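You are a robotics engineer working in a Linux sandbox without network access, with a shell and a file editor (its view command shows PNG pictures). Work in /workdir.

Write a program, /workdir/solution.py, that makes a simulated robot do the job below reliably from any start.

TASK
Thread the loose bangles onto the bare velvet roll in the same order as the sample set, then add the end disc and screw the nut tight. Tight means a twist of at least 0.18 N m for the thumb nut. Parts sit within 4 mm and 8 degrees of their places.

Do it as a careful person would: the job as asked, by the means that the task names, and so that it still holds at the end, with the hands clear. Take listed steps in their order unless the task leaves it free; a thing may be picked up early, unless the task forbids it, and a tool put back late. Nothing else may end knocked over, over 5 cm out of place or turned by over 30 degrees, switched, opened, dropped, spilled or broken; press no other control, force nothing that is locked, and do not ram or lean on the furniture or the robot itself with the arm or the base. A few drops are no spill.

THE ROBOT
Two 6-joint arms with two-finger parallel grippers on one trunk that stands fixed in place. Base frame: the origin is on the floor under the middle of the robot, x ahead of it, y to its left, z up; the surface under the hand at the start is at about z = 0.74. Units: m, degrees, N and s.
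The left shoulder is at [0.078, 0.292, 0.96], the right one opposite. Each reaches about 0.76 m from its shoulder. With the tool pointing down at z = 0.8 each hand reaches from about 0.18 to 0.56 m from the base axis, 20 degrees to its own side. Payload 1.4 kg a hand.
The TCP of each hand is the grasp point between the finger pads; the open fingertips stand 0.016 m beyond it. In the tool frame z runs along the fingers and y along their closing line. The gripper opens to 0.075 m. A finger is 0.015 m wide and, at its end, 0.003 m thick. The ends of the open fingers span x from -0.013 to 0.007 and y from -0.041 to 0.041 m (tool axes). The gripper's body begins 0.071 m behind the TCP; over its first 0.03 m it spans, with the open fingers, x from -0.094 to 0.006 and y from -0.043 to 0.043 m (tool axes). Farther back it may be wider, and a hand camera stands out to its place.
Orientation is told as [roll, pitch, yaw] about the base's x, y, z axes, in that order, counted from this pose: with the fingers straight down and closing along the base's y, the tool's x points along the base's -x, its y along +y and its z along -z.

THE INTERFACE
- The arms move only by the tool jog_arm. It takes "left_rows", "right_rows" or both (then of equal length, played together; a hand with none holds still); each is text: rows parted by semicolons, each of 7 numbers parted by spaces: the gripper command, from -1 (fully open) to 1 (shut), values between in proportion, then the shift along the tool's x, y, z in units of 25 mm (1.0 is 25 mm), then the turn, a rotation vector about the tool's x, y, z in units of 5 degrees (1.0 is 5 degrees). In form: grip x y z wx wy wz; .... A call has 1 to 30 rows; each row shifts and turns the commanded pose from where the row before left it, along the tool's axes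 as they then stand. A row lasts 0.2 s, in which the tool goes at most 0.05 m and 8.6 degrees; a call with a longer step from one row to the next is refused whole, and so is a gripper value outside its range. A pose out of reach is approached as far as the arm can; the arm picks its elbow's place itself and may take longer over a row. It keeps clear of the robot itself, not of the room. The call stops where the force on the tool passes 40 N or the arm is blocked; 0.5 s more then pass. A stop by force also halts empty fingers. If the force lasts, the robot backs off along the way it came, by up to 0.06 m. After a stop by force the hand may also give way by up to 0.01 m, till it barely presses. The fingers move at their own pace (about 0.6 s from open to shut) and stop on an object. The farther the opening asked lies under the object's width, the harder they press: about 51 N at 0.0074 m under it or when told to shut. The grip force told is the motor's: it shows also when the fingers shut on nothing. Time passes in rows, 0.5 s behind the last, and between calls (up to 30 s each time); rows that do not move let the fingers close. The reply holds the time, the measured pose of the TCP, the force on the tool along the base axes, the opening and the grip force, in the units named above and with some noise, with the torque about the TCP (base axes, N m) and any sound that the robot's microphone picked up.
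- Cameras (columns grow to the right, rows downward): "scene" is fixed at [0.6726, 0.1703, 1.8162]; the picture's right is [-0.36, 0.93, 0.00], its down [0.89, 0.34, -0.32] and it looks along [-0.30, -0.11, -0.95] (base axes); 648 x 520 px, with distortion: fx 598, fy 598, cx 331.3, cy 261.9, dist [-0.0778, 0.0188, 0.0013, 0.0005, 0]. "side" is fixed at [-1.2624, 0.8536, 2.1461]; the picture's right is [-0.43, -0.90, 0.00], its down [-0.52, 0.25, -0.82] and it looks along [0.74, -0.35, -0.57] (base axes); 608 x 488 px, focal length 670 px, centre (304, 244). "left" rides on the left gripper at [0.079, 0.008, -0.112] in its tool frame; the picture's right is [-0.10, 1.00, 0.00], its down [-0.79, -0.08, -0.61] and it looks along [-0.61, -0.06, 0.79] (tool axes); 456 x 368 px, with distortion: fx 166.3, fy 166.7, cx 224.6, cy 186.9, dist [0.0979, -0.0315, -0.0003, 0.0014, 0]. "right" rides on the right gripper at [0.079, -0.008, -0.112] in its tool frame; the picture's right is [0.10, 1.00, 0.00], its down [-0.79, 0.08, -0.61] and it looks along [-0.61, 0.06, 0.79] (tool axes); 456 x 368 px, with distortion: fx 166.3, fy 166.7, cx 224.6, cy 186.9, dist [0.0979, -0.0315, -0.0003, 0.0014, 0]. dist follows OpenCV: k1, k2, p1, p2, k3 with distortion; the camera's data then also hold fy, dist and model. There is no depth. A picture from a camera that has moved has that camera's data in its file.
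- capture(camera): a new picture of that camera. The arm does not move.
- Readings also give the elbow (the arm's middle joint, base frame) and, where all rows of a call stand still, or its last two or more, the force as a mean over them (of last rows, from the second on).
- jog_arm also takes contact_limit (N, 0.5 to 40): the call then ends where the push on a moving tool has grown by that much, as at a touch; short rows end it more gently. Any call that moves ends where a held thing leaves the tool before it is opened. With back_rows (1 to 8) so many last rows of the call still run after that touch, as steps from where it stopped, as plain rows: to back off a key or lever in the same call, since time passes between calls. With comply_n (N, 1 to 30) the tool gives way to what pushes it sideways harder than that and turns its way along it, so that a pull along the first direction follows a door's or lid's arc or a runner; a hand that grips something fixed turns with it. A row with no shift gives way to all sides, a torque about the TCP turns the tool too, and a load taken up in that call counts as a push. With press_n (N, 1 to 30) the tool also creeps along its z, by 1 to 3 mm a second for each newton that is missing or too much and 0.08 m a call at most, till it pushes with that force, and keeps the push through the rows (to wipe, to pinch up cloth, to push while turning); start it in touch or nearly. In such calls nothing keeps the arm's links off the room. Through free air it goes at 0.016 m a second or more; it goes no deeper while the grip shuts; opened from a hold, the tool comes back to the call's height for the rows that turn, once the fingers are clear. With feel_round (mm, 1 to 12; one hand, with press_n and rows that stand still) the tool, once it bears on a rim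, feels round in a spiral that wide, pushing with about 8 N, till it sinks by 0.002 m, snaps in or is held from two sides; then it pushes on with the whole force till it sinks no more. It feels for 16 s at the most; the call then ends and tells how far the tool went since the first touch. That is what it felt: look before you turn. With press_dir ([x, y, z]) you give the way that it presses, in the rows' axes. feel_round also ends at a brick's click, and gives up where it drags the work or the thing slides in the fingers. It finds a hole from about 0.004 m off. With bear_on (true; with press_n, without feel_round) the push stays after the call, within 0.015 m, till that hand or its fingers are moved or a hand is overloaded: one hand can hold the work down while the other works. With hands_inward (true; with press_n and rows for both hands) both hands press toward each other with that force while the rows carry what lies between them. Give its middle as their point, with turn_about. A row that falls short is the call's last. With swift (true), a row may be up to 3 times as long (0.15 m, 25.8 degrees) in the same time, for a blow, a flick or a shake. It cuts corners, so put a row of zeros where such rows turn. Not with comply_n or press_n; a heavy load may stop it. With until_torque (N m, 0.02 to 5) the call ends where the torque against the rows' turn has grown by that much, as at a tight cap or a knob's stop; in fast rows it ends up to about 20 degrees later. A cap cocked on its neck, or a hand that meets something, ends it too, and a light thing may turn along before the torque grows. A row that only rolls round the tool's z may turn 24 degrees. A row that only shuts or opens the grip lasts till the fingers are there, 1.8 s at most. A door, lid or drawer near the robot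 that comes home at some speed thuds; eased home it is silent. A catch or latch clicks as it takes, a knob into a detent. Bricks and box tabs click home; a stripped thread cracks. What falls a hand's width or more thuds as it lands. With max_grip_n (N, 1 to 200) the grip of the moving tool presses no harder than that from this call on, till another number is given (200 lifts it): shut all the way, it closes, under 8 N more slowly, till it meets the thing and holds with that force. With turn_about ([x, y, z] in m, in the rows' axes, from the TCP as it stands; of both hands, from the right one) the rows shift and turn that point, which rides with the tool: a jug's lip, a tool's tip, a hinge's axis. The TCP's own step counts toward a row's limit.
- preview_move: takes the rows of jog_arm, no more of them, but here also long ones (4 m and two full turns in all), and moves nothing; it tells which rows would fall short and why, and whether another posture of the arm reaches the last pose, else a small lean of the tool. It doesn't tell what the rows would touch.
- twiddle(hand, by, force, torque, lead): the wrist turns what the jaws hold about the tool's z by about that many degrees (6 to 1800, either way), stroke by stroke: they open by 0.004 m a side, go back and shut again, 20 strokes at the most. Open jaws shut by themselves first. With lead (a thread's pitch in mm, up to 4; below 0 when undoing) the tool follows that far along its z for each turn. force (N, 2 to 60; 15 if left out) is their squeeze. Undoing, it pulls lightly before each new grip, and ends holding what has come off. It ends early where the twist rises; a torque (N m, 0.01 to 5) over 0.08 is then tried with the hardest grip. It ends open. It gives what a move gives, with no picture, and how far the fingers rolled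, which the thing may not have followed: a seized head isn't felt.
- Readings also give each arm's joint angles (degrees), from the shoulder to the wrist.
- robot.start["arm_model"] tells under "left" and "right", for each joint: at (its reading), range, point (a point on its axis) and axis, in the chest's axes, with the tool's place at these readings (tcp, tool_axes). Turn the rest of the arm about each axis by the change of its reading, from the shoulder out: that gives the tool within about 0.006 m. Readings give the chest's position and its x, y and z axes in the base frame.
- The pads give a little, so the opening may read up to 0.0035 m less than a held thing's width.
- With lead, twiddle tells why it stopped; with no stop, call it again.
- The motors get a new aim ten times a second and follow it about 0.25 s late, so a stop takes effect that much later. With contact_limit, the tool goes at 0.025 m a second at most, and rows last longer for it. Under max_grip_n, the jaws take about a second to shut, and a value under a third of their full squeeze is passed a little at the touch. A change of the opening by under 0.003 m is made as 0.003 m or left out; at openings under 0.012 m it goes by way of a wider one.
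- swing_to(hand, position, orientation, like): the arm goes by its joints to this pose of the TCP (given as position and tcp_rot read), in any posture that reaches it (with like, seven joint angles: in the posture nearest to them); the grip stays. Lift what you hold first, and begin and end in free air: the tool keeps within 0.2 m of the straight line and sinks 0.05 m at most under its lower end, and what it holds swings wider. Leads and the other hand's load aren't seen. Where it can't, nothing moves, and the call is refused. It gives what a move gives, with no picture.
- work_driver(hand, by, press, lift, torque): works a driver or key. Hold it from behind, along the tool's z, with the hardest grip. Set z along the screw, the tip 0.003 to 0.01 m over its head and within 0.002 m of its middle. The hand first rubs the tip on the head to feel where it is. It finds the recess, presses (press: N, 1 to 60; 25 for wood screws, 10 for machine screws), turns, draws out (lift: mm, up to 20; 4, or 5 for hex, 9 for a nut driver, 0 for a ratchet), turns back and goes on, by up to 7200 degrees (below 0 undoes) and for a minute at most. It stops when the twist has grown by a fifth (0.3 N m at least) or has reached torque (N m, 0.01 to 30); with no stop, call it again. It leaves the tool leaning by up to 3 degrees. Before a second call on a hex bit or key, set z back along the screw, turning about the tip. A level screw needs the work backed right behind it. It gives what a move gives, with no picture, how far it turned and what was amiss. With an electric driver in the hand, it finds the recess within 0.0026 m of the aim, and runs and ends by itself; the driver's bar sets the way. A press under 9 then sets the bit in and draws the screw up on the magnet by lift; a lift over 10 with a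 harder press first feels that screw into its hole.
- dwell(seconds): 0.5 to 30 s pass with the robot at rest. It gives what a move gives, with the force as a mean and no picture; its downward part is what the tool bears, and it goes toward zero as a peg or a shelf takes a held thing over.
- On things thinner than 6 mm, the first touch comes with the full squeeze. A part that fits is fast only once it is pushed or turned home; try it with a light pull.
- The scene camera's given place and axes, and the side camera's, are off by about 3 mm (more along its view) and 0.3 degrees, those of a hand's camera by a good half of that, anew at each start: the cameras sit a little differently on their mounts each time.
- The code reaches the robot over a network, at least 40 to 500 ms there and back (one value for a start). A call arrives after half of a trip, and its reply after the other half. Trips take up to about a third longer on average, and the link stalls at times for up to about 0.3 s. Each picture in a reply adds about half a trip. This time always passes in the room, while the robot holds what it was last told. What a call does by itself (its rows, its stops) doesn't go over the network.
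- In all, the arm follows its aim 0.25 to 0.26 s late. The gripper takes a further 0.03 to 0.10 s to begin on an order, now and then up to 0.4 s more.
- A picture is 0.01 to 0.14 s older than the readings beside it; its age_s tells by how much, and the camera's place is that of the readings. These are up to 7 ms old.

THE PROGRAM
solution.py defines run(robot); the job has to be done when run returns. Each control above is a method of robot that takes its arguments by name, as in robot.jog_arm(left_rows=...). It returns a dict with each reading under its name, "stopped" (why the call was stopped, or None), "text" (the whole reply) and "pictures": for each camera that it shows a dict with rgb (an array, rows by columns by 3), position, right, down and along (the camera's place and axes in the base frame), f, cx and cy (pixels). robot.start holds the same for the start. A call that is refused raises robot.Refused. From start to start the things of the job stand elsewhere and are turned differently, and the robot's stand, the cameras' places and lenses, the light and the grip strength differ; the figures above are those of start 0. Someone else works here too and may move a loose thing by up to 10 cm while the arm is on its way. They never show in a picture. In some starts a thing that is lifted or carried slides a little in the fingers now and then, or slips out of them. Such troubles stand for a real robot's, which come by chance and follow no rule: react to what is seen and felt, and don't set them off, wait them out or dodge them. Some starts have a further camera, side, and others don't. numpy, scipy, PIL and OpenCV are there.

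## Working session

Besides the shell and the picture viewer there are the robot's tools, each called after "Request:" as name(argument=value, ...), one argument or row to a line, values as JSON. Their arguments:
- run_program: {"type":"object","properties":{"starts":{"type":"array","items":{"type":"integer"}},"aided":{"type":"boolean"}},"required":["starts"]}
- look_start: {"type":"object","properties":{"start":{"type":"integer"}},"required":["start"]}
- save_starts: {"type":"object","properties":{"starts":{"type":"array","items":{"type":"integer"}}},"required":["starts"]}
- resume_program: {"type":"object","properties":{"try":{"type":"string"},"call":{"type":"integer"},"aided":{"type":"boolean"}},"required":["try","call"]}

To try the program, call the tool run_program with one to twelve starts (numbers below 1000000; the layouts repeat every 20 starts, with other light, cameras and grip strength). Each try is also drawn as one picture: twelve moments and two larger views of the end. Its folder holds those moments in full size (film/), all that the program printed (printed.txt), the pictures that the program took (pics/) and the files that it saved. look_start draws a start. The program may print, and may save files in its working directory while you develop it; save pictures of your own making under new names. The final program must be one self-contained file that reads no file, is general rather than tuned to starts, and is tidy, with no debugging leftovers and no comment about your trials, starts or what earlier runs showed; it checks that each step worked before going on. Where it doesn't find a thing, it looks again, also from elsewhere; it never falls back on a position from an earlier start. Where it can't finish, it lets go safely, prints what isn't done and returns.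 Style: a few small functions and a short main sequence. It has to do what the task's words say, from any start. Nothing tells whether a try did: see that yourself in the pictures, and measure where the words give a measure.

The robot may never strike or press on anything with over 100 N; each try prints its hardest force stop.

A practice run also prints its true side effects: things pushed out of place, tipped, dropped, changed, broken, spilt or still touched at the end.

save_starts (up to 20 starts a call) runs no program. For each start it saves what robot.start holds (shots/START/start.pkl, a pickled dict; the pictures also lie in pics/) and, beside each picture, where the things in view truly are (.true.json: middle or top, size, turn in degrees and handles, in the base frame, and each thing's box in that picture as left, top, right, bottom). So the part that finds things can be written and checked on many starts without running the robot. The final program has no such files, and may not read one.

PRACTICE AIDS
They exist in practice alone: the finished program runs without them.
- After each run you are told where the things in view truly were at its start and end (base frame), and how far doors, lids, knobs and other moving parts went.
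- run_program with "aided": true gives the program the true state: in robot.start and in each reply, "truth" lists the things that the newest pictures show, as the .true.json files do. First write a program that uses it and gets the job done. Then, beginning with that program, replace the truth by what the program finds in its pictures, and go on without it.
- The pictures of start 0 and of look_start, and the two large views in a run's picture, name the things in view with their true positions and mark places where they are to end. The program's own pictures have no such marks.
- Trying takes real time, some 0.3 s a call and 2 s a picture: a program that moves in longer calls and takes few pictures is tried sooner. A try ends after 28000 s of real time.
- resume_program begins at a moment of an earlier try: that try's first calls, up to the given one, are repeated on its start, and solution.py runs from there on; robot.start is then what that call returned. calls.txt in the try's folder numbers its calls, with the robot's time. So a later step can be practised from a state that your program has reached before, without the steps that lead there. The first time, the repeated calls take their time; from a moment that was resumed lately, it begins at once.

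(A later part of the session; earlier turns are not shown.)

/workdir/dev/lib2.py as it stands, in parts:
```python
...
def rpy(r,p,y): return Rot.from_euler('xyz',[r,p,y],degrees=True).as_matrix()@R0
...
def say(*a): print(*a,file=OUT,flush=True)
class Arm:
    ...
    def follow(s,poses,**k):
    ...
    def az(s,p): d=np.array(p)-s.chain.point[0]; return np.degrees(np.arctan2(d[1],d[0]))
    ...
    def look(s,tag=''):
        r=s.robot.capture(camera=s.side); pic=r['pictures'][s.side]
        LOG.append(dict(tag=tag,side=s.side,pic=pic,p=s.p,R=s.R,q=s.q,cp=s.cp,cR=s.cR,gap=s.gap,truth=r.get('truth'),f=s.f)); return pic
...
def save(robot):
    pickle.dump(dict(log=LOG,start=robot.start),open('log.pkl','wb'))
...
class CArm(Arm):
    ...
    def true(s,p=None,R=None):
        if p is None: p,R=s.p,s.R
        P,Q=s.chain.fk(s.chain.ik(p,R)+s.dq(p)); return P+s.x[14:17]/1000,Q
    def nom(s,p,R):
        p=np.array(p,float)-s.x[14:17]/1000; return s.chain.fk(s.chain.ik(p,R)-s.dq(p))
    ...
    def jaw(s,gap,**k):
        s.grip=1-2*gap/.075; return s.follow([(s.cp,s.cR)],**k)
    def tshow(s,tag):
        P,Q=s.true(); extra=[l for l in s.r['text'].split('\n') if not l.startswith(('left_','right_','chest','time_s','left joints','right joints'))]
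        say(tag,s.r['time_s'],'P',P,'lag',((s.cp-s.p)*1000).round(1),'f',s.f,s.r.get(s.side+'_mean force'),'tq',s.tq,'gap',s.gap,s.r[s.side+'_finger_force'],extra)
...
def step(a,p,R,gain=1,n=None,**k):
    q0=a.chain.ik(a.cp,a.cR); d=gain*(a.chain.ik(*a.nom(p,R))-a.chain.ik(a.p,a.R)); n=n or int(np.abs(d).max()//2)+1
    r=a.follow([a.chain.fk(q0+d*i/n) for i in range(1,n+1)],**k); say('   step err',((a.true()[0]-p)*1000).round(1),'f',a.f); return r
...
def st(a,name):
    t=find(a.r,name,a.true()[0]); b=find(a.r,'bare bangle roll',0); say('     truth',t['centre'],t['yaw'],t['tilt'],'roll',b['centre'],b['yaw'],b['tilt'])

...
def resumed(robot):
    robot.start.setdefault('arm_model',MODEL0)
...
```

Request:
resume_program(
  try="009_start0",
  call=152,
  aided=true,
)

```text
start 0: the program ran to its end; ended at 429 s after 112 calls; force stops 0; side effects: none; picture: runs/010_start0/film.png
truly, at the start (base frame, m): bare bangle roll middle [0.375, 0.025, 0.841], turned -90.0 degrees; gold chain bangle middle [0.238, -0.109, 0.756], turned -123.0 degrees; teal silk bangle middle [0.321, 0.429, 0.746], turned 128.0 degrees; pearl bangle middle [0.352, -0.334, 0.753], turned -178.0 degrees; blue silk bangle middle [0.268, 0.146, 0.757], turned -173.0 degrees; green silk bangle middle [0.345, -0.18, 0.756], turned -90.0 degrees; broad ruby bangle middle [0.498, 0.164, 0.762], turned 31.0 degrees; green silk bangle middle [0.245, 0.325, 0.756], turned -90.0 degrees; blue silk bangle middle [0.395, -0.076, 0.757], turned -2.0 degrees; pearl bangle middle [0.361, 0.165, 0.756], turned 161.0 degrees; teal silk bangle middle [0.245, -0.275, 0.757], turned -90.0 degrees; gold chain bangle middle [0.24, 0.245, 0.756], turned 98.0 degrees; end disc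 middle [0.424, 0.319, 0.756], turned 116.0 degrees; thumb nut middle [0.245, 0.025, 0.761], turned -90.0 degrees; sample bangle set middle [0.444, -0.19, 0.847], turned -90.0 degrees; bangle set board middle [0.345, 0.025, 0.745], turned -90.0 degrees
truly, at the end (base frame, m): bare bangle roll middle [0.379, 0.013, 0.841], turned -129.0 degrees; gold chain bangle middle [0.238, -0.109, 0.756], turned -123.0 degrees; teal silk bangle middle [0.321, 0.429, 0.746], turned 128.0 degrees; pearl bangle middle [0.352, -0.335, 0.753], turned -178.0 degrees; blue silk bangle middle [0.378, 0.013, 0.789], turned 145.0 degrees; green silk bangle middle [0.345, -0.18, 0.756], turned -90.0 degrees; broad ruby bangle middle [0.499, 0.164, 0.761], turned 31.0 degrees; green silk bangle middle [0.245, 0.325, 0.756], turned -90.0 degrees; blue silk bangle middle [0.395, -0.076, 0.757], turned -2.0 degrees; pearl bangle middle [0.38, 0.014, 0.778], turned 115.0 degrees; teal silk bangle middle [0.245, -0.275, 0.757], turned -90.0 degrees; gold chain bangle middle [0.24, 0.245, 0.756], turned 98.0 degrees; end disc middle [0.379, 0.014, 0.918], turned -166.0 degrees; thumb nut middle [0.379, 0.013, 0.933], turned -92.0 degrees; bangle set board middle [0.345, 0.025, 0.745], turned -90.0 degrees; sample bangle set middle [0.444, -0.19, 0.847], turned -90.0 degrees
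```

```bash
cd /workdir; cat runs/010_start0/out.txt | cut -c1-230 | grep -v "truth thumb"; cat runs/010_start0/calls.txt | tail -5
```

```text
turn 218.3 P [0.3767 0.0293 0.9433] lag [-0.4 -2.4  1.2] f [0.6 0.9 1.7] None tq [-0.07  0.28  0.04] gap 0.0273 29.8 []
     truth [0.375, 0.024, 0.939] -168.0 0 roll [0.376, 0.024, 0.841] -92.0 0
     truth end disc [0.375, 0.025, 0.918] 128.0 0 [0.913, 0.923] {}
turn 228.2 P [0.3763 0.0282 0.944 ] lag [-0.1 -1.2  0.6] f [-0.6  2.5  0.1] None tq [-0.06  0.26  0.08] gap 0.0278 30.6 []
     truth [0.375, 0.024, 0.939] 93.0 0 roll [0.376, 0.024, 0.841] -92.0 0
     truth end disc [0.375, 0.025, 0.918] 138.0 0 [0.913, 0.923] {}
turn 238.0 P [0.3762 0.0291 0.9446] lag [ 0.  -2.1  0.2] f [0.9 1.1 1.1] None tq [0.02 0.37 0.05] gap 0.0277 31.0 []
     truth [0.375, 0.024, 0.938] -6.0 0 roll [0.375, 0.024, 0.841] -92.0 0
     truth end disc [0.374, 0.024, 0.918] 150.0 0 [0.913, 0.924] {}
turn 247.9 P [0.3757 0.0287 0.9452] lag [ 0.5 -1.7 -0.3] f [-0.8  1.9 -0.1] None tq [-0.11  0.24  0.04] gap 0.0272 25.0 []
     truth [0.374, 0.023, 0.938] -105.0 1 roll [0.376, 0.023, 0.842] -94.0 1
     truth end disc [0.374, 0.024, 0.919] 158.0 1 [0.913, 0.924] {}
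turn 258.1 P [0.3774 0.0303 0.9449] lag [-1.3 -3.2  0.1] f [0.  2.2 0. ] None tq [0.02 0.16 0.09] gap 0.0277 30.5 []
     truth [0.376, 0.023, 0.938] 157.0 0 roll [0.376, 0.023, 0.841] -94.0 0
     truth end disc [0.376, 0.024, 0.918] 170.0 0 [0.913, 0.923] {}
turn 267.9 P [0.377 0.029 0.945] lag [-0.9 -1.9  0. ] f [-1.3  2.2 -0.7] None tq [-0.06  0.24  0.06] gap 0.0279 31.0 []
     truth [0.376, 0.023, 0.937] 58.0 0 roll [0.376, 0.023, 0.841] -94.0 0
     truth end disc [0.376, 0.024, 0.918] 180.0 0 [0.913, 0.923] {}
turn 277.7 P [0.377  0.03   0.9457] lag [-1.  -2.9 -0.6] f [ 0.4  1.5 -0.2] None tq [0.03 0.17 0.04] gap 0.0272 30.4 []
     truth [0.376, 0.023, 0.937] -43.0 0 roll [0.376, 0.023, 0.841] -94.0 0
     truth end disc [0.376, 0.024, 0.918] -163.0 0 [0.913, 0.923] {}
turn 287.8 P [0.3771 0.0301 0.9453] lag [-1.1 -2.9  0. ] f [-1.5  1.2 -0.1] None tq [-0.1   0.19  0.01] gap 0.0272 29.2 []
     truth [0.376, 0.023, 0.937] -138.0 0 roll [0.376, 0.023, 0.841] -94.0 0
     truth end disc [0.376, 0.024, 0.918] -155.0 0 [0.913, 0.923] {}
turn 297.7 P [0.3768 0.0299 0.9455] lag [-0.9 -2.6 -0.1] f [-0.3  1.3 -0.1] None tq [-0.05  0.22  0.06] gap 0.0278 30.2 []
     truth [0.376, 0.023, 0.936] 124.0 0 roll [0.376, 0.023, 0.841] -94.0 0
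     truth end disc [0.376, 0.024, 0.918] -151.0 0 [0.913, 0.923] {}
turn 307.6 P [0.3775 0.0297 0.9458] lag [-1.6 -2.4 -0.3] f [-0.1  0.4 -0.2] None tq [0.03 0.26 0.07] gap 0.0278 30.7 []
     truth [0.377, 0.023, 0.936] 25.0 0 roll [0.377, 0.023, 0.841] -95.0 0
     truth end disc [0.377, 0.024, 0.918] -151.0 0 [0.913, 0.923] {}
turn 317.7 P [0.3772 0.029  0.9462] lag [-1.4 -1.8 -0.6] f [-0.4  1.6  0.1] None tq [0.   0.22 0.03] gap 0.0271 25.0 []
     truth [0.376, 0.023, 0.936] -75.0 0 roll [0.376, 0.023, 0.841] -95.0 0
     truth end disc [0.376, 0.023, 0.918] -147.0 0 [0.913, 0.924] {}
turn 327.6 P [0.378  0.0295 0.9463] lag [-2.2 -2.3 -0.7] f [-1.7  1.9 -0.3] None tq [0.   0.08 0.06] gap 0.0274 29.8 []
     truth [0.377, 0.023, 0.935] -172.0 0 roll [0.377, 0.023, 0.841] -95.0 0
     truth end disc [0.377, 0.024, 0.918] -143.0 0 [0.913, 0.923] {}
turn 337.7 P [0.3771 0.0295 0.9475] lag [-1.4 -2.2 -1.7] f [-0.8  3.2  0.7] None tq [0.02 0.22 0.01] gap 0.0276 30.0 []
     truth [0.376, 0.022, 0.935] 90.0 0 roll [0.377, 0.023, 0.841] -96.0 0
     truth end disc [0.377, 0.023, 0.918] -144.0 0 [0.913, 0.923] {}
turn 347.6 P [0.378  0.0302 0.9461] lag [-2.3 -2.9 -0.3] f [-2.   1.9  0.3] None tq [-0.01  0.01  0.06] gap 0.0273 30.3 []
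     truth [0.377, 0.023, 0.934] -12.0 0 roll [0.377, 0.023, 0.841] -96.0 0
     truth end disc [0.377, 0.024, 0.918] -137.0 0 [0.913, 0.923] {}
turn 357.5 P [0.378  0.032  0.9465] lag [-2.4 -4.6 -0.7] f [-2.1  3.  -1.1] None tq [-0.01 -0.11  0.06] gap 0.0271 24.8 []
     truth [0.377, 0.023, 0.934] -109.0 0 roll [0.377, 0.023, 0.841] -96.0 0
     truth end disc [0.377, 0.024, 0.918] -133.0 0 [0.913, 0.923] {}
turn 367.3 P [0.3764 0.0303 0.9475] lag [-0.9 -3.  -1.4] f [-0.2  2.1  0.4] None tq [ 0.03  0.25 -0.02] gap 0.0276 30.3 []
     truth [0.376, 0.022, 0.934] 153.0 0 roll [0.377, 0.023, 0.841] -97.0 0
     truth end disc [0.376, 0.023, 0.918] -134.0 0 [0.913, 0.924] {}
turn 377.4 P [0.3775 0.032  0.9474] lag [-2.  -4.5 -1.3] f [ 0.8  0.8 -1.4] None tq [0.04 0.15 0.03] gap 0.0271 25.3 []
     truth [0.377, 0.023, 0.933] 54.0 0 roll [0.377, 0.023, 0.841] -97.0 0
     truth end disc [0.377, 0.023, 0.918] -134.0 0 [0.913, 0.923] {}
turn 387.1 P [0.3774 0.0317 0.9468] lag [-1.9 -4.2 -0.5] f [0.1 3.4 0.7] None tq [-0.04  0.07  0.09] gap 0.0269 24.8 []
     truth [0.377, 0.022, 0.933] -44.0 0 roll [0.377, 0.022, 0.841] -97.0 0
     truth end disc [0.377, 0.023, 0.918] -134.0 0 [0.913, 0.923] {}
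STOP stopped in row 13 (left hand): the held thing left the tool; the commanded pose is now the measured one
turn 397.0 P [0.3761 0.0332 0.9474] lag [0. 0. 0.] f [0.6 0.6 0.7] None tq [ 0.04 -0.03  0.03] gap 0.0219 0.0 ['stopped in row 13 (left hand): the held thing left the tool; the commanded pose is now the measured one']
     truth [0.379, 0.013, 0.933] -93.0 0 roll [0.379, 0.013, 0.841] -129.0 0
     truth end disc [0.379, 0.014, 0.918] -166.0 0 [0.913, 0.923] {}
turn 406.8 P [0.3755 0.0367 0.9448] lag [ 0.6 -3.5  2.5] f [-1.1  1.4 -0.5] None tq [ 0.04 -0.02  0.02] gap 0.0228 0.1 []
     truth [0.379, 0.013, 0.933] -92.0 0 roll [0.379, 0.013, 0.841] -129.0 0
     truth end disc [0.379, 0.014, 0.918] -166.0 0 [0.913, 0.923] {}
turn 417.0 P [0.3765 0.0354 0.9464] lag [-0.5 -2.2  1. ] f [-1.   0.9 -1.5] None tq [ 0.03 -0.04  0.02] gap 0.0229 0.3 []
     truth [0.379, 0.013, 0.933] -92.0 0 roll [0.379, 0.013, 0.841] -129.0 0
     truth end disc [0.379, 0.014, 0.918] -166.0 0 [0.913, 0.923] {}
turn 426.8 P [0.3773 0.0356 0.9449] lag [-1.3 -2.3  2.6] f [-1.  -0.1  0.2] None tq [ 0.01 -0.07  0.01] gap 0.0229 0.4 []
     truth [0.379, 0.013, 0.933] -92.0 0 roll [0.379, 0.013, 0.841] -129.0 0
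     truth end disc [0.379, 0.014, 0.918] -166.0 0 [0.913, 0.923] {}
260 423.4 s jog_arm
261 426.8 s jog_arm
262 427.1 s capture
263 427.6 s capture
264 429.0 s jog_arm
```

```bash
cd /workdir; grep -n " 387\.\| 377\." runs/010_start0/calls.txt; cat dev/lib2.py > solution.py; cat >> solution.py <<'EOF'
def run(robot):
  try:
    resumed(robot); a=CArm(robot,'left'); a.grip=1-2*.023/.075; name='thumb nut'; roll=np.array([.377,.0225,0])
    a.jaw(.045); az=a.az(roll)
    def pose(yaw,dz=0):
        R=rpy(0,-14,az+yaw); return np.array([roll[0],roll[1],.925+dz])-R[:,2]*.016,R
    P,Q=a.true(); y0=np.degrees(np.arctan2(-Q[0,1],Q[1,1]))-az; say('yaw',y0)
    a.follow([a.nom(*pose(y,.004)) for y in np.linspace(y0,40,14)])
    for dz in(.003,.002,.002): step(a,*pose(40,dz))
    a.look('open'); a.jaw(.021); a.tshow('shut'); a.look('shut')
    a.follow([a.nom(*pose(40,dz)) for dz in(-.004,-.008,-.012,-.016)]); a.tshow('press'); st(a,name)
    for y in np.arange(36,-40,-4):
        a.follow([a.nom(*pose(y,-.016))]*3); a.tshow('turn %d'%y); r=robot.capture(camera='scene'); a.r=dict(a.r,truth=r['truth']); st(a,name); P,Q=a.true(); say('    hand yaw',np.degrees(np.arctan2(-Q[0,1],Q[1,1])), a.q)
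    a.look('end'); a.jaw(.05); r=robot.capture(camera='scene'); a.r=dict(a.r,truth=r['truth']); st(a,name)
    save(robot)
  except Exception as e:
    save(robot); raise
EOF
```

```text
236:236 377.4 s jog_arm
237:237 377.7 s capture
241:241 387.1 s jog_arm
242:242 387.5 s capture
```

Request:
resume_program(
  try="010_start0",
  call=241,
  aided=true,
)

```text
start 0: the program ran to its end; ended at 438 s after 50 calls; force stops 0; side effects: set disc is still touched; picture: runs/011_start0/film.png
truly, at the start (base frame, m): bare bangle roll middle [0.375, 0.025, 0.841], turned -90.0 degrees; gold chain bangle middle [0.238, -0.109, 0.756], turned -123.0 degrees; teal silk bangle middle [0.321, 0.429, 0.746], turned 128.0 degrees; pearl bangle middle [0.352, -0.334, 0.753], turned -178.0 degrees; blue silk bangle middle [0.268, 0.146, 0.757], turned -173.0 degrees; green silk bangle middle [0.345, -0.18, 0.756], turned -90.0 degrees; broad ruby bangle middle [0.498, 0.164, 0.762], turned 31.0 degrees; green silk bangle middle [0.245, 0.325, 0.756], turned -90.0 degrees; blue silk bangle middle [0.395, -0.076, 0.757], turned -2.0 degrees; pearl bangle middle [0.361, 0.165, 0.756], turned 161.0 degrees; teal silk bangle middle [0.245, -0.275, 0.757], turned -90.0 degrees; gold chain bangle middle [0.24, 0.245, 0.756], turned 98.0 degrees; end disc middle [0.424, 0.319, 0.756], turned 116.0 degrees; thumb nut middle [0.245, 0.025, 0.761], turned -90.0 degrees; sample bangle set middle [0.444, -0.19, 0.847], turned -90.0 degrees; bangle set board middle [0.345, 0.025, 0.745], turned -90.0 degrees
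truly, at the end (base frame, m): bare bangle roll middle [0.377, 0.007, 0.841], turned -145.0 degrees; gold chain bangle middle [0.238, -0.109, 0.756], turned -123.0 degrees; teal silk bangle middle [0.321, 0.429, 0.746], turned 128.0 degrees; pearl bangle middle [0.352, -0.335, 0.753], turned -178.0 degrees; blue silk bangle middle [0.376, 0.007, 0.789], turned 130.0 degrees; green silk bangle middle [0.345, -0.18, 0.756], turned -90.0 degrees; broad ruby bangle middle [0.499, 0.164, 0.761], turned 31.0 degrees; green silk bangle middle [0.245, 0.325, 0.756], turned -90.0 degrees; blue silk bangle middle [0.395, -0.077, 0.757], turned -1.0 degrees; pearl bangle middle [0.378, 0.007, 0.778], turned 100.0 degrees; teal silk bangle middle [0.245, -0.275, 0.757], turned -90.0 degrees; gold chain bangle middle [0.24, 0.245, 0.756], turned 98.0 degrees; end disc middle [0.378, 0.007, 0.918], turned 178.0 degrees; thumb nut middle [0.377, 0.007, 0.933], turned -117.0 degrees; bangle set board middle [0.345, 0.025, 0.745], turned -90.0 degrees; sample bangle set middle [0.444, -0.19, 0.847], turned -90.0 degrees
```

```bash
cd /workdir; cat runs/011_start0/out.txt | cut -c1-200
```

```text
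yaw -49.26277664814619
   step err [-1.8 -0.3  1.5] f [-1.3  1.8  0. ]
   step err [ 1.3 -2.1  0.5] f [-0.5 -0.8  1.5]
   step err [ 1.6 -0.5 -0.3] f [ 1.  -1.4  1.3]
shut 396.8 P [0.3743 0.0232 0.942 ] lag [ 5.5  6.3 -1.6] f [ 0.4 -0.2  2.4] [-0.45, 0.83, 0.27] tq [-0.17  0.05  0.02] gap 0.027 40.6 []
press 398.9 P [0.3718 0.0217 0.9413] lag [  1.4   0.7 -16.3] f [ 1.3 -0.2  9.8] None tq [0.19 0.   0.06] gap 0.027 40.8 []
     truth [0.377, 0.022, 0.933] -45.0 0 roll [0.377, 0.022, 0.841] -97.0 0
turn 36 400.3 P [0.3719 0.0219 0.9413] lag [  1.3   0.8 -16.4] f [0.6 1.4 6.9] [0.02, 1.63, 5.87] tq [-0.11 -0.08  0.06] gap 0.027 40.0 []
     truth [0.377, 0.022, 0.933] -49.0 0 roll [0.377, 0.022, 0.841] -97.0 0
    hand yaw -5.213224956982572 [40.7 32.9  0.  70.4 68.4 99.4 34. ]
turn 32 402.3 P [0.3718 0.0222 0.9413] lag [  1.4   0.7 -16.4] f [1.4 1.6 8.2] [0.86, 1.58, 7.3] tq [-0.1   0.    0.11] gap 0.027 40.5 []
     truth [0.377, 0.022, 0.933] -52.0 0 roll [0.377, 0.022, 0.841] -97.0 0
    hand yaw -9.053299774856637 [40.7 32.7  0.  70.6 67.9 98.6 30.1]
turn 28 404.2 P [0.3724 0.0219 0.9415] lag [  0.9   1.3 -16.5] f [1.7 2.8 6.9] [1.45, 1.65, 7.07] tq [-0.24  0.07  0.18] gap 0.027 40.4 []
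     truth [0.378, 0.022, 0.933] -56.0 0 roll [0.378, 0.022, 0.841] -98.0 0
    hand yaw -12.714332555106889 [40.6 32.7  0.  70.7 67.4 97.8 26.5]
turn 24 406.0 P [0.3727 0.0224 0.9413] lag [  0.7   1.1 -16.4] f [1.4 0.5 7.6] [1.42, 0.91, 7.96] tq [-0.16 -0.05  0.21] gap 0.027 40.7 []
     truth [0.378, 0.022, 0.933] -59.0 0 roll [0.378, 0.022, 0.841] -98.0 0
    hand yaw -16.16870927777381 [40.6 32.4  0.  71.2 66.7 97.  23.1]
turn 20 408.0 P [0.3732 0.0226 0.9412] lag [  0.3   1.1 -16.2] f [0.8 0.8 7.1] [1.09, 0.43, 7.59] tq [-0.12 -0.03  0.23] gap 0.027 40.3 []
     truth [0.378, 0.022, 0.933] -63.0 0 roll [0.378, 0.022, 0.841] -99.0 0
    hand yaw -19.82227074715373 [40.5 32.2  0.  71.5 66.  96.2 19.4]
turn 16 409.9 P [0.3736 0.0224 0.9411] lag [ -0.1   1.6 -16. ] f [0.4 1.9 5.6] [0.38, 1.62, 5.8] tq [-0.2   0.06  0.26] gap 0.027 40.6 []
     truth [0.379, 0.021, 0.933] -67.0 0 roll [0.379, 0.021, 0.841] -100.0 0
    hand yaw -23.599238120329947 [40.5 31.9  0.  72.1 65.1 95.3 15.7]
turn 12 411.8 P [0.375  0.0214 0.9412] lag [ -1.3   2.9 -16. ] f [0.8 0.3 6.7] [1.3, 1.04, 6.38] tq [-0.14  0.03  0.28] gap 0.027 40.5 []
     truth [0.38, 0.02, 0.933] -70.0 0 roll [0.38, 0.02, 0.841] -103.0 0
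    hand yaw -27.577186917311792 [40.5 31.9  0.  72.2 64.5 94.3 11.9]
turn 8 413.7 P [0.3756 0.0208 0.9409] lag [ -1.8   3.7 -15.7] f [0.3 1.4 7. ] [0.63, 0.8, 5.81] tq [-0.12  0.03  0.28] gap 0.027 40.2 []
     truth [0.38, 0.019, 0.933] -74.0 0 roll [0.38, 0.019, 0.841] -105.0 0
    hand yaw -31.25653525798808 [40.5 31.9  0.  72.2 64.2 93.3  8.3]
turn 4 415.6 P [0.3764 0.0205 0.9409] lag [ -2.4   4.3 -15.6] f [1.7 0.2 7.6] [0.8, 0.12, 6.99] tq [-0.14  0.07  0.34] gap 0.027 40.4 []
     truth [0.381, 0.018, 0.933] -78.0 0 roll [0.381, 0.018, 0.841] -108.0 0
    hand yaw -35.16307253318383 [40.4 31.7  0.  72.5 63.6 92.1  4.5]
turn 0 417.5 P [0.3769 0.0196 0.9407] lag [ -2.8   5.4 -15.3] f [1.1 0.5 6.8] [0.3, 0.11, 6.6] tq [-0.1   0.05  0.33] gap 0.027 40.0 []
     truth [0.381, 0.016, 0.933] -82.0 0 roll [0.381, 0.016, 0.841] -112.0 0
    hand yaw -39.341844217596076 [40.4 31.8  0.  72.5 63.3 90.9  0.5]
turn -4 419.5 P [0.3769 0.0189 0.9405] lag [ -2.6   6.3 -15.1] f [0.6 0.1 5.8] [0.52, 0.06, 5.73] tq [-0.05 -0.07  0.37] gap 0.027 40.7 []
     truth [0.381, 0.015, 0.933] -85.0 0 roll [0.381, 0.015, 0.841] -115.0 0
    hand yaw -43.319627281102385 [40.4 31.8  0.  72.5 63.2 89.7 -3.3]
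turn -8 421.4 P [0.3775 0.018  0.9406] lag [ -3.    7.3 -15.2] f [-0.5  1.6  3.7] [-0.9, 1.41, 4.59] tq [-0.1   0.05  0.36] gap 0.027 40.6 []
     truth [0.381, 0.014, 0.933] -89.0 0 roll [0.381, 0.014, 0.841] -119.0 0
    hand yaw -47.194588089667995 [40.4 31.9  0.  72.3 63.2 88.6 -7. ]
turn -12 423.4 P [0.3778 0.0172 0.9407] lag [ -3.1   8.4 -15.2] f [-0.6  1.6  5.3] [-0.49, 0.52, 4.83] tq [-0.07  0.04  0.36] gap 0.027 40.4 []
     truth [0.381, 0.013, 0.933] -93.0 0 roll [0.381, 0.013, 0.841] -123.0 0
    hand yaw -51.59964702142516 [ 40.4  31.9   0.   72.3  63.3  87.3 -11.2]
turn -16 425.3 P [0.3778 0.0163 0.9405] lag [ -2.8   9.4 -15. ] f [0.5 0.5 5.1] [0.08, 0.63, 4.94] tq [-0.03  0.13  0.34] gap 0.027 40.3 []
     truth [0.381, 0.012, 0.933] -97.0 0 roll [0.381, 0.012, 0.841] -126.0 0
    hand yaw -55.451796628692925 [ 40.4  32.    0.   72.2  63.2  86.1 -15. ]
turn -20 427.2 P [0.3778 0.0157 0.9403] lag [ -2.6  10.1 -14.8] f [0.7 0.8 4.2] [-0.53, 0.57, 5.06] tq [-0.07  0.15  0.31] gap 0.027 40.3 []
     truth [0.38, 0.011, 0.933] -101.0 0 roll [0.38, 0.011, 0.841] -130.0 0
    hand yaw -59.39998592453162 [ 40.4  32.    0.   72.2  63.4  85.  -18.8]
turn -24 429.1 P [0.3776 0.015  0.9404] lag [ -2.3  10.9 -14.8] f [-0.8  1.2  4.5] [-0.85, 0.1, 4.44] tq [-0.06  0.07  0.34] gap 0.0271 41.2 []
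     truth [0.379, 0.01, 0.933] -105.0 0 roll [0.379, 0.01, 0.841] -133.0 0
    hand yaw -63.47998940345886 [ 40.4  32.    0.   72.1  63.6  83.9 -22.7]
turn -28 431.0 P [0.3776 0.0145 0.9403] lag [ -2.   11.5 -14.6] f [-0.5  0.1  4.6] [-0.05, 0.04, 5.09] tq [-0.1   0.14  0.37] gap 0.0271 40.2 []
     truth [0.379, 0.009, 0.933] -109.0 0 roll [0.379, 0.009, 0.841] -137.0 0
    hand yaw -67.72906177605174 [ 40.4  32.2   0.   71.9  64.1  82.7 -26.8]
turn -32 433.0 P [0.3775 0.0137 0.9404] lag [ -1.7  12.4 -14.7] f [-0.4 -1.1  5. ] [-0.4, -0.26, 5.33] tq [-0.02  0.13  0.33] gap 0.0271 40.9 []
     truth [0.378, 0.008, 0.933] -112.0 0 roll [0.378, 0.008, 0.841] -141.0 0
    hand yaw -71.45054886366215 [ 40.4  32.2   0.   71.9  64.3  81.7 -30.4]
turn -36 434.9 P [0.3767 0.013  0.9403] lag [ -0.6  13.2 -14.6] f [-0.7 -0.4  5. ] [-0.84, 0.03, 3.76] tq [-0.14  0.05  0.33] gap 0.0271 40.8 []
     truth [0.377, 0.007, 0.933] -117.0 0 roll [0.377, 0.007, 0.841] -145.0 0
    hand yaw -75.785341141418 [ 40.5  32.5   0.   71.3  65.2  80.7 -34.6]
     truth [0.377, 0.007, 0.933] -117.0 0 roll [0.377, 0.007, 0.841] -145.0 0
```

```bash
cd /workdir
cat dev/lib2.py > solution.py; cat >> solution.py <<'EOF'
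def run(robot):
  try:
    resumed(robot); a=CArm(robot,'left'); a.grip=1-2*.023/.075; name='thumb nut'; roll=np.array([.377,.0225,0])
    a.jaw(.045); az=a.az(roll)
    def pose(yaw,dz=0):
        R=rpy(0,-14,az+yaw); return np.array([roll[0]+.002,roll[1],.926+dz])-R[:,2]*.016,R
    P,Q=a.true(); y0=np.degrees(np.arctan2(-Q[0,1],Q[1,1]))-az; say('yaw',y0)
    a.follow([a.nom(*pose(y,.004)) for y in np.linspace(y0,40,14)])
    for dz in(.003,.002,.002): step(a,*pose(40,dz))
    a.look('open'); a.jaw(.0); a.tshow('shut'); a.look('shut')
    a.follow([a.nom(*pose(40,dz)) for dz in np.linspace(-.004,-.04,8)]); a.tshow('press'); st(a,name)
    for y in np.arange(34,-50,-6):
        a.follow([a.nom(*pose(y,-.04))]*3); a.tshow('turn %d'%y); r=robot.capture(camera='scene'); a.r=dict(a.r,truth=r['truth']); st(a,name); P,Q=a.true(); say('    hand yaw',np.degrees(np.arctan2(-Q[0,1],Q[1,1])), a.q)
    a.follow([a.nom(*pose(y+2,dz)) for dz in np.linspace(-.04,0,8)])
    a.look('end'); a.jaw(.05); r=robot.capture(camera='scene'); a.r=dict(a.r,truth=r['truth']); st(a,name)
    a.follow([a.nom(*pose(y,dz)) for dz in np.linspace(0,.03,3)]); a.look('above')
    save(robot)
  except Exception as e:
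    save(robot); raise
EOF
```

```text
(no output)
```

Request:
resume_program(
  try="010_start0",
  call=241,
  aided=true,
)

```text
start 0: the program ran to its end; ended at 434 s after 43 calls; force stops 0; side effects: none; picture: runs/012_start0/film.png
truly, at the start (base frame, m): bare bangle roll middle [0.375, 0.025, 0.841], turned -90.0 degrees; gold chain bangle middle [0.238, -0.109, 0.756], turned -123.0 degrees; teal silk bangle middle [0.321, 0.429, 0.746], turned 128.0 degrees; pearl bangle middle [0.352, -0.334, 0.753], turned -178.0 degrees; blue silk bangle middle [0.268, 0.146, 0.757], turned -173.0 degrees; green silk bangle middle [0.345, -0.18, 0.756], turned -90.0 degrees; broad ruby bangle middle [0.498, 0.164, 0.762], turned 31.0 degrees; green silk bangle middle [0.245, 0.325, 0.756], turned -90.0 degrees; blue silk bangle middle [0.395, -0.076, 0.757], turned -2.0 degrees; pearl bangle middle [0.361, 0.165, 0.756], turned 161.0 degrees; teal silk bangle middle [0.245, -0.275, 0.757], turned -90.0 degrees; gold chain bangle middle [0.24, 0.245, 0.756], turned 98.0 degrees; end disc middle [0.424, 0.319, 0.756], turned 116.0 degrees; thumb nut middle [0.245, 0.025, 0.761], turned -90.0 degrees; sample bangle set middle [0.444, -0.19, 0.847], turned -90.0 degrees; bangle set board middle [0.345, 0.025, 0.745], turned -90.0 degrees
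truly, at the end (base frame, m): bare bangle roll middle [0.388, -0.018, 0.841], turned -158.0 degrees; gold chain bangle middle [0.238, -0.109, 0.756], turned -123.0 degrees; teal silk bangle middle [0.321, 0.429, 0.746], turned 128.0 degrees; pearl bangle middle [0.352, -0.335, 0.753], turned -178.0 degrees; blue silk bangle middle [0.387, -0.017, 0.789], turned 116.0 degrees; green silk bangle middle [0.345, -0.18, 0.756], turned -90.0 degrees; broad ruby bangle middle [0.499, 0.164, 0.761], turned 31.0 degrees; green silk bangle middle [0.245, 0.325, 0.756], turned -90.0 degrees; blue silk bangle middle [0.385, -0.103, 0.757], turned 17.0 degrees; pearl bangle middle [0.389, -0.018, 0.778], turned 86.0 degrees; teal silk bangle middle [0.245, -0.275, 0.757], turned -90.0 degrees; gold chain bangle middle [0.24, 0.245, 0.756], turned 98.0 degrees; end disc middle [0.389, -0.018, 0.918], turned 165.0 degrees; thumb nut middle [0.388, -0.018, 0.933], turned -130.0 degrees; bangle set board middle [0.345, 0.025, 0.745], turned -90.0 degrees; sample bangle set middle [0.444, -0.19, 0.847], turned -90.0 degrees
```

```bash
cd /workdir; cat runs/012_start0/out.txt | cut -c1-200 | grep -v "hand yaw"; cat dev/sheet.py
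```

```text
yaw -49.26277664814619
   step err [-1.7 -0.2 -0.5] f [-1.6  2.2 -0.3]
   step err [ 0.7 -0.6  0.9] f [-1.6  0.2  0.9]
   step err [ 1.1 -1.1  0.9] f [ 1.2 -1.1  0.1]
shut 397.0 P [0.376  0.023  0.9444] lag [6.  4.9 0.5] f [-1.   1.1  1.3] [-1.27, 1.73, 0.02] tq [-0.25  0.05  0.03] gap 0.0269 51.2 []
press 399.9 P [0.373  0.0216 0.9427] lag [  2.3   0.7 -40.3] f [-0.7  1.4 17.9] None tq [ 0.24 -0.01  0.07] gap 0.0269 51.4 []
     truth [0.377, 0.022, 0.933] -45.0 0 roll [0.377, 0.022, 0.841] -97.0 0
turn 34 401.3 P [0.373  0.0219 0.9427] lag [  2.3   0.8 -40.2] f [-1.1  2.4 16.5] [-1.22, 2.07, 16.24] tq [ 0.01 -0.02  0.07] gap 0.0268 50.7 []
     truth [0.377, 0.022, 0.933] -51.0 0 roll [0.377, 0.022, 0.841] -97.0 0
turn 28 403.2 P [0.3731 0.022  0.9423] lag [  2.2   1.1 -39.8] f [-1.9  4.1 18. ] [-1.37, 2.5, 17.12] tq [-0.01 -0.07  0.16] gap 0.0268 50.6 []
     truth [0.377, 0.022, 0.933] -56.0 0 roll [0.377, 0.022, 0.841] -97.0 0
turn 22 405.1 P [0.3733 0.0224 0.9422] lag [  2.2   1.1 -39.7] f [-1.4  4.  16.1] [-1.73, 3.05, 16.09] tq [-0.07 -0.03  0.3 ] gap 0.0268 51.0 []
     truth [0.378, 0.022, 0.933] -61.0 0 roll [0.378, 0.022, 0.841] -97.0 0
turn 16 407.0 P [0.3739 0.0227 0.9423] lag [  1.8   1.2 -39.8] f [-2.5  2.7 16.5] [-1.67, 2.54, 15.8] tq [-0.07  0.03  0.36] gap 0.0268 51.4 []
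     truth [0.378, 0.022, 0.933] -66.0 0 roll [0.378, 0.022, 0.841] -98.0 0
turn 10 408.9 P [0.3777 0.0221 0.9419] lag [ -1.8   2.2 -39.3] f [-2.   0.7 13.4] [-1.39, 2.65, 14.61] tq [ 0.19 -0.08  0.31] gap 0.0269 50.8 []
     truth [0.382, 0.021, 0.933] -72.0 0 roll [0.382, 0.021, 0.841] -102.0 0
turn 4 410.9 P [0.3814 0.0207 0.9415] lag [ -5.3   4.  -38.8] f [-0.5  2.1 13.8] [-0.47, 3.19, 13.95] tq [-0.22  0.04  0.28] gap 0.0269 50.3 []
     truth [0.385, 0.019, 0.933] -77.0 0 roll [0.385, 0.019, 0.841] -107.0 0
turn -2 412.8 P [0.3854 0.0185 0.9412] lag [ -9.    6.6 -38.3] f [-0.8  2.  12.5] [-0.16, 2.72, 12.85] tq [-0.14 -0.02  0.3 ] gap 0.027 51.4 []
     truth [0.389, 0.016, 0.933] -83.0 0 roll [0.389, 0.016, 0.841] -113.0 0
turn -8 414.8 P [0.3884 0.0154 0.9409] lag [-11.8  10.  -37.6] f [ 0.2  2.  11.2] [0.27, 2.03, 11.7] tq [-0.19  0.08  0.28] gap 0.027 51.4 []
     truth [0.392, 0.012, 0.933] -89.0 0 roll [0.392, 0.012, 0.841] -118.0 0
turn -14 416.8 P [0.3912 0.0122 0.9406] lag [-14.3  13.4 -37.2] f [-0.7  2.7 10.4] [-0.04, 2.25, 10.42] tq [-0.23  0.24  0.3 ] gap 0.0271 50.8 []
     truth [0.394, 0.009, 0.933] -94.0 0 roll [0.394, 0.009, 0.841] -124.0 0
turn -20 418.7 P [0.393  0.0083 0.9404] lag [-15.7  17.6 -36.8] f [ 0.1  1.9 12.2] [0.12, 1.55, 11.33] tq [-0.27  0.31  0.27] gap 0.0271 50.7 []
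     truth [0.396, 0.004, 0.933] -100.0 0 roll [0.396, 0.004, 0.841] -129.0 0
turn -26 420.6 P [0.3942 0.0043 0.94  ] lag [-16.6  21.8 -36.3] f [ 0.   1.1 12.2] [0.2, 1.05, 10.63] tq [-0.28  0.29  0.28] gap 0.0272 51.1 []
     truth [0.396, -0.001, 0.933] -106.0 0 roll [0.396, -0.001, 0.841] -135.0 0
turn -32 422.5 P [0.3939 0.0005 0.9401] lag [-16.   25.8 -36.2] f [1.8 0.7 9.8] [1.43, -0.38, 9.61] tq [-0.25  0.57  0.2 ] gap 0.0272 51.1 []
     truth [0.395, -0.006, 0.933] -112.0 0 roll [0.395, -0.006, 0.841] -141.0 0
turn -38 424.4 P [ 0.3923 -0.0041  0.9398] lag [-14.   30.5 -35.8] f [ 0.8 -0.4 10.2] [0.99, -0.6, 9.53] tq [-0.14  0.6   0.18] gap 0.0273 50.7 []
     truth [0.393, -0.011, 0.933] -119.0 0 roll [0.393, -0.011, 0.841] -148.0 0
turn -44 426.4 P [ 0.3902 -0.0081  0.9398] lag [-11.6  34.5 -35.7] f [ 0.2 -1.6 10.9] [-0.04, -1.05, 10.19] tq [-0.15  0.7   0.16] gap 0.0274 51.0 []
     truth [0.39, -0.016, 0.933] -125.0 1 roll [0.391, -0.016, 0.842] -154.0 1
     truth [0.388, -0.018, 0.933] -130.0 0 roll [0.388, -0.018, 0.841] -158.0 0
from vis import *
import sys
run=sys.argv[1]; L=load(run)['log']; idx=eval(sys.argv[2]); k=float(sys.argv[3]) if len(sys.argv)>3 else 2.5
box=eval(sys.argv[4]) if len(sys.argv)>4 else (150,300,100,220); ims=[]
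for i in idx:
    e=L[i]; im=big(e['pic']['rgb'][box[2]:box[3],box[0]:box[1]],k); cv2.putText(im,f"{i} {e['tag']} {e.get('gap','')}",(5,18),0,.55,(255,255,0),2); ims.append(im)
mont(ims,max(1,int(1550//ims[0].shape[1])),'view/a.png')
```

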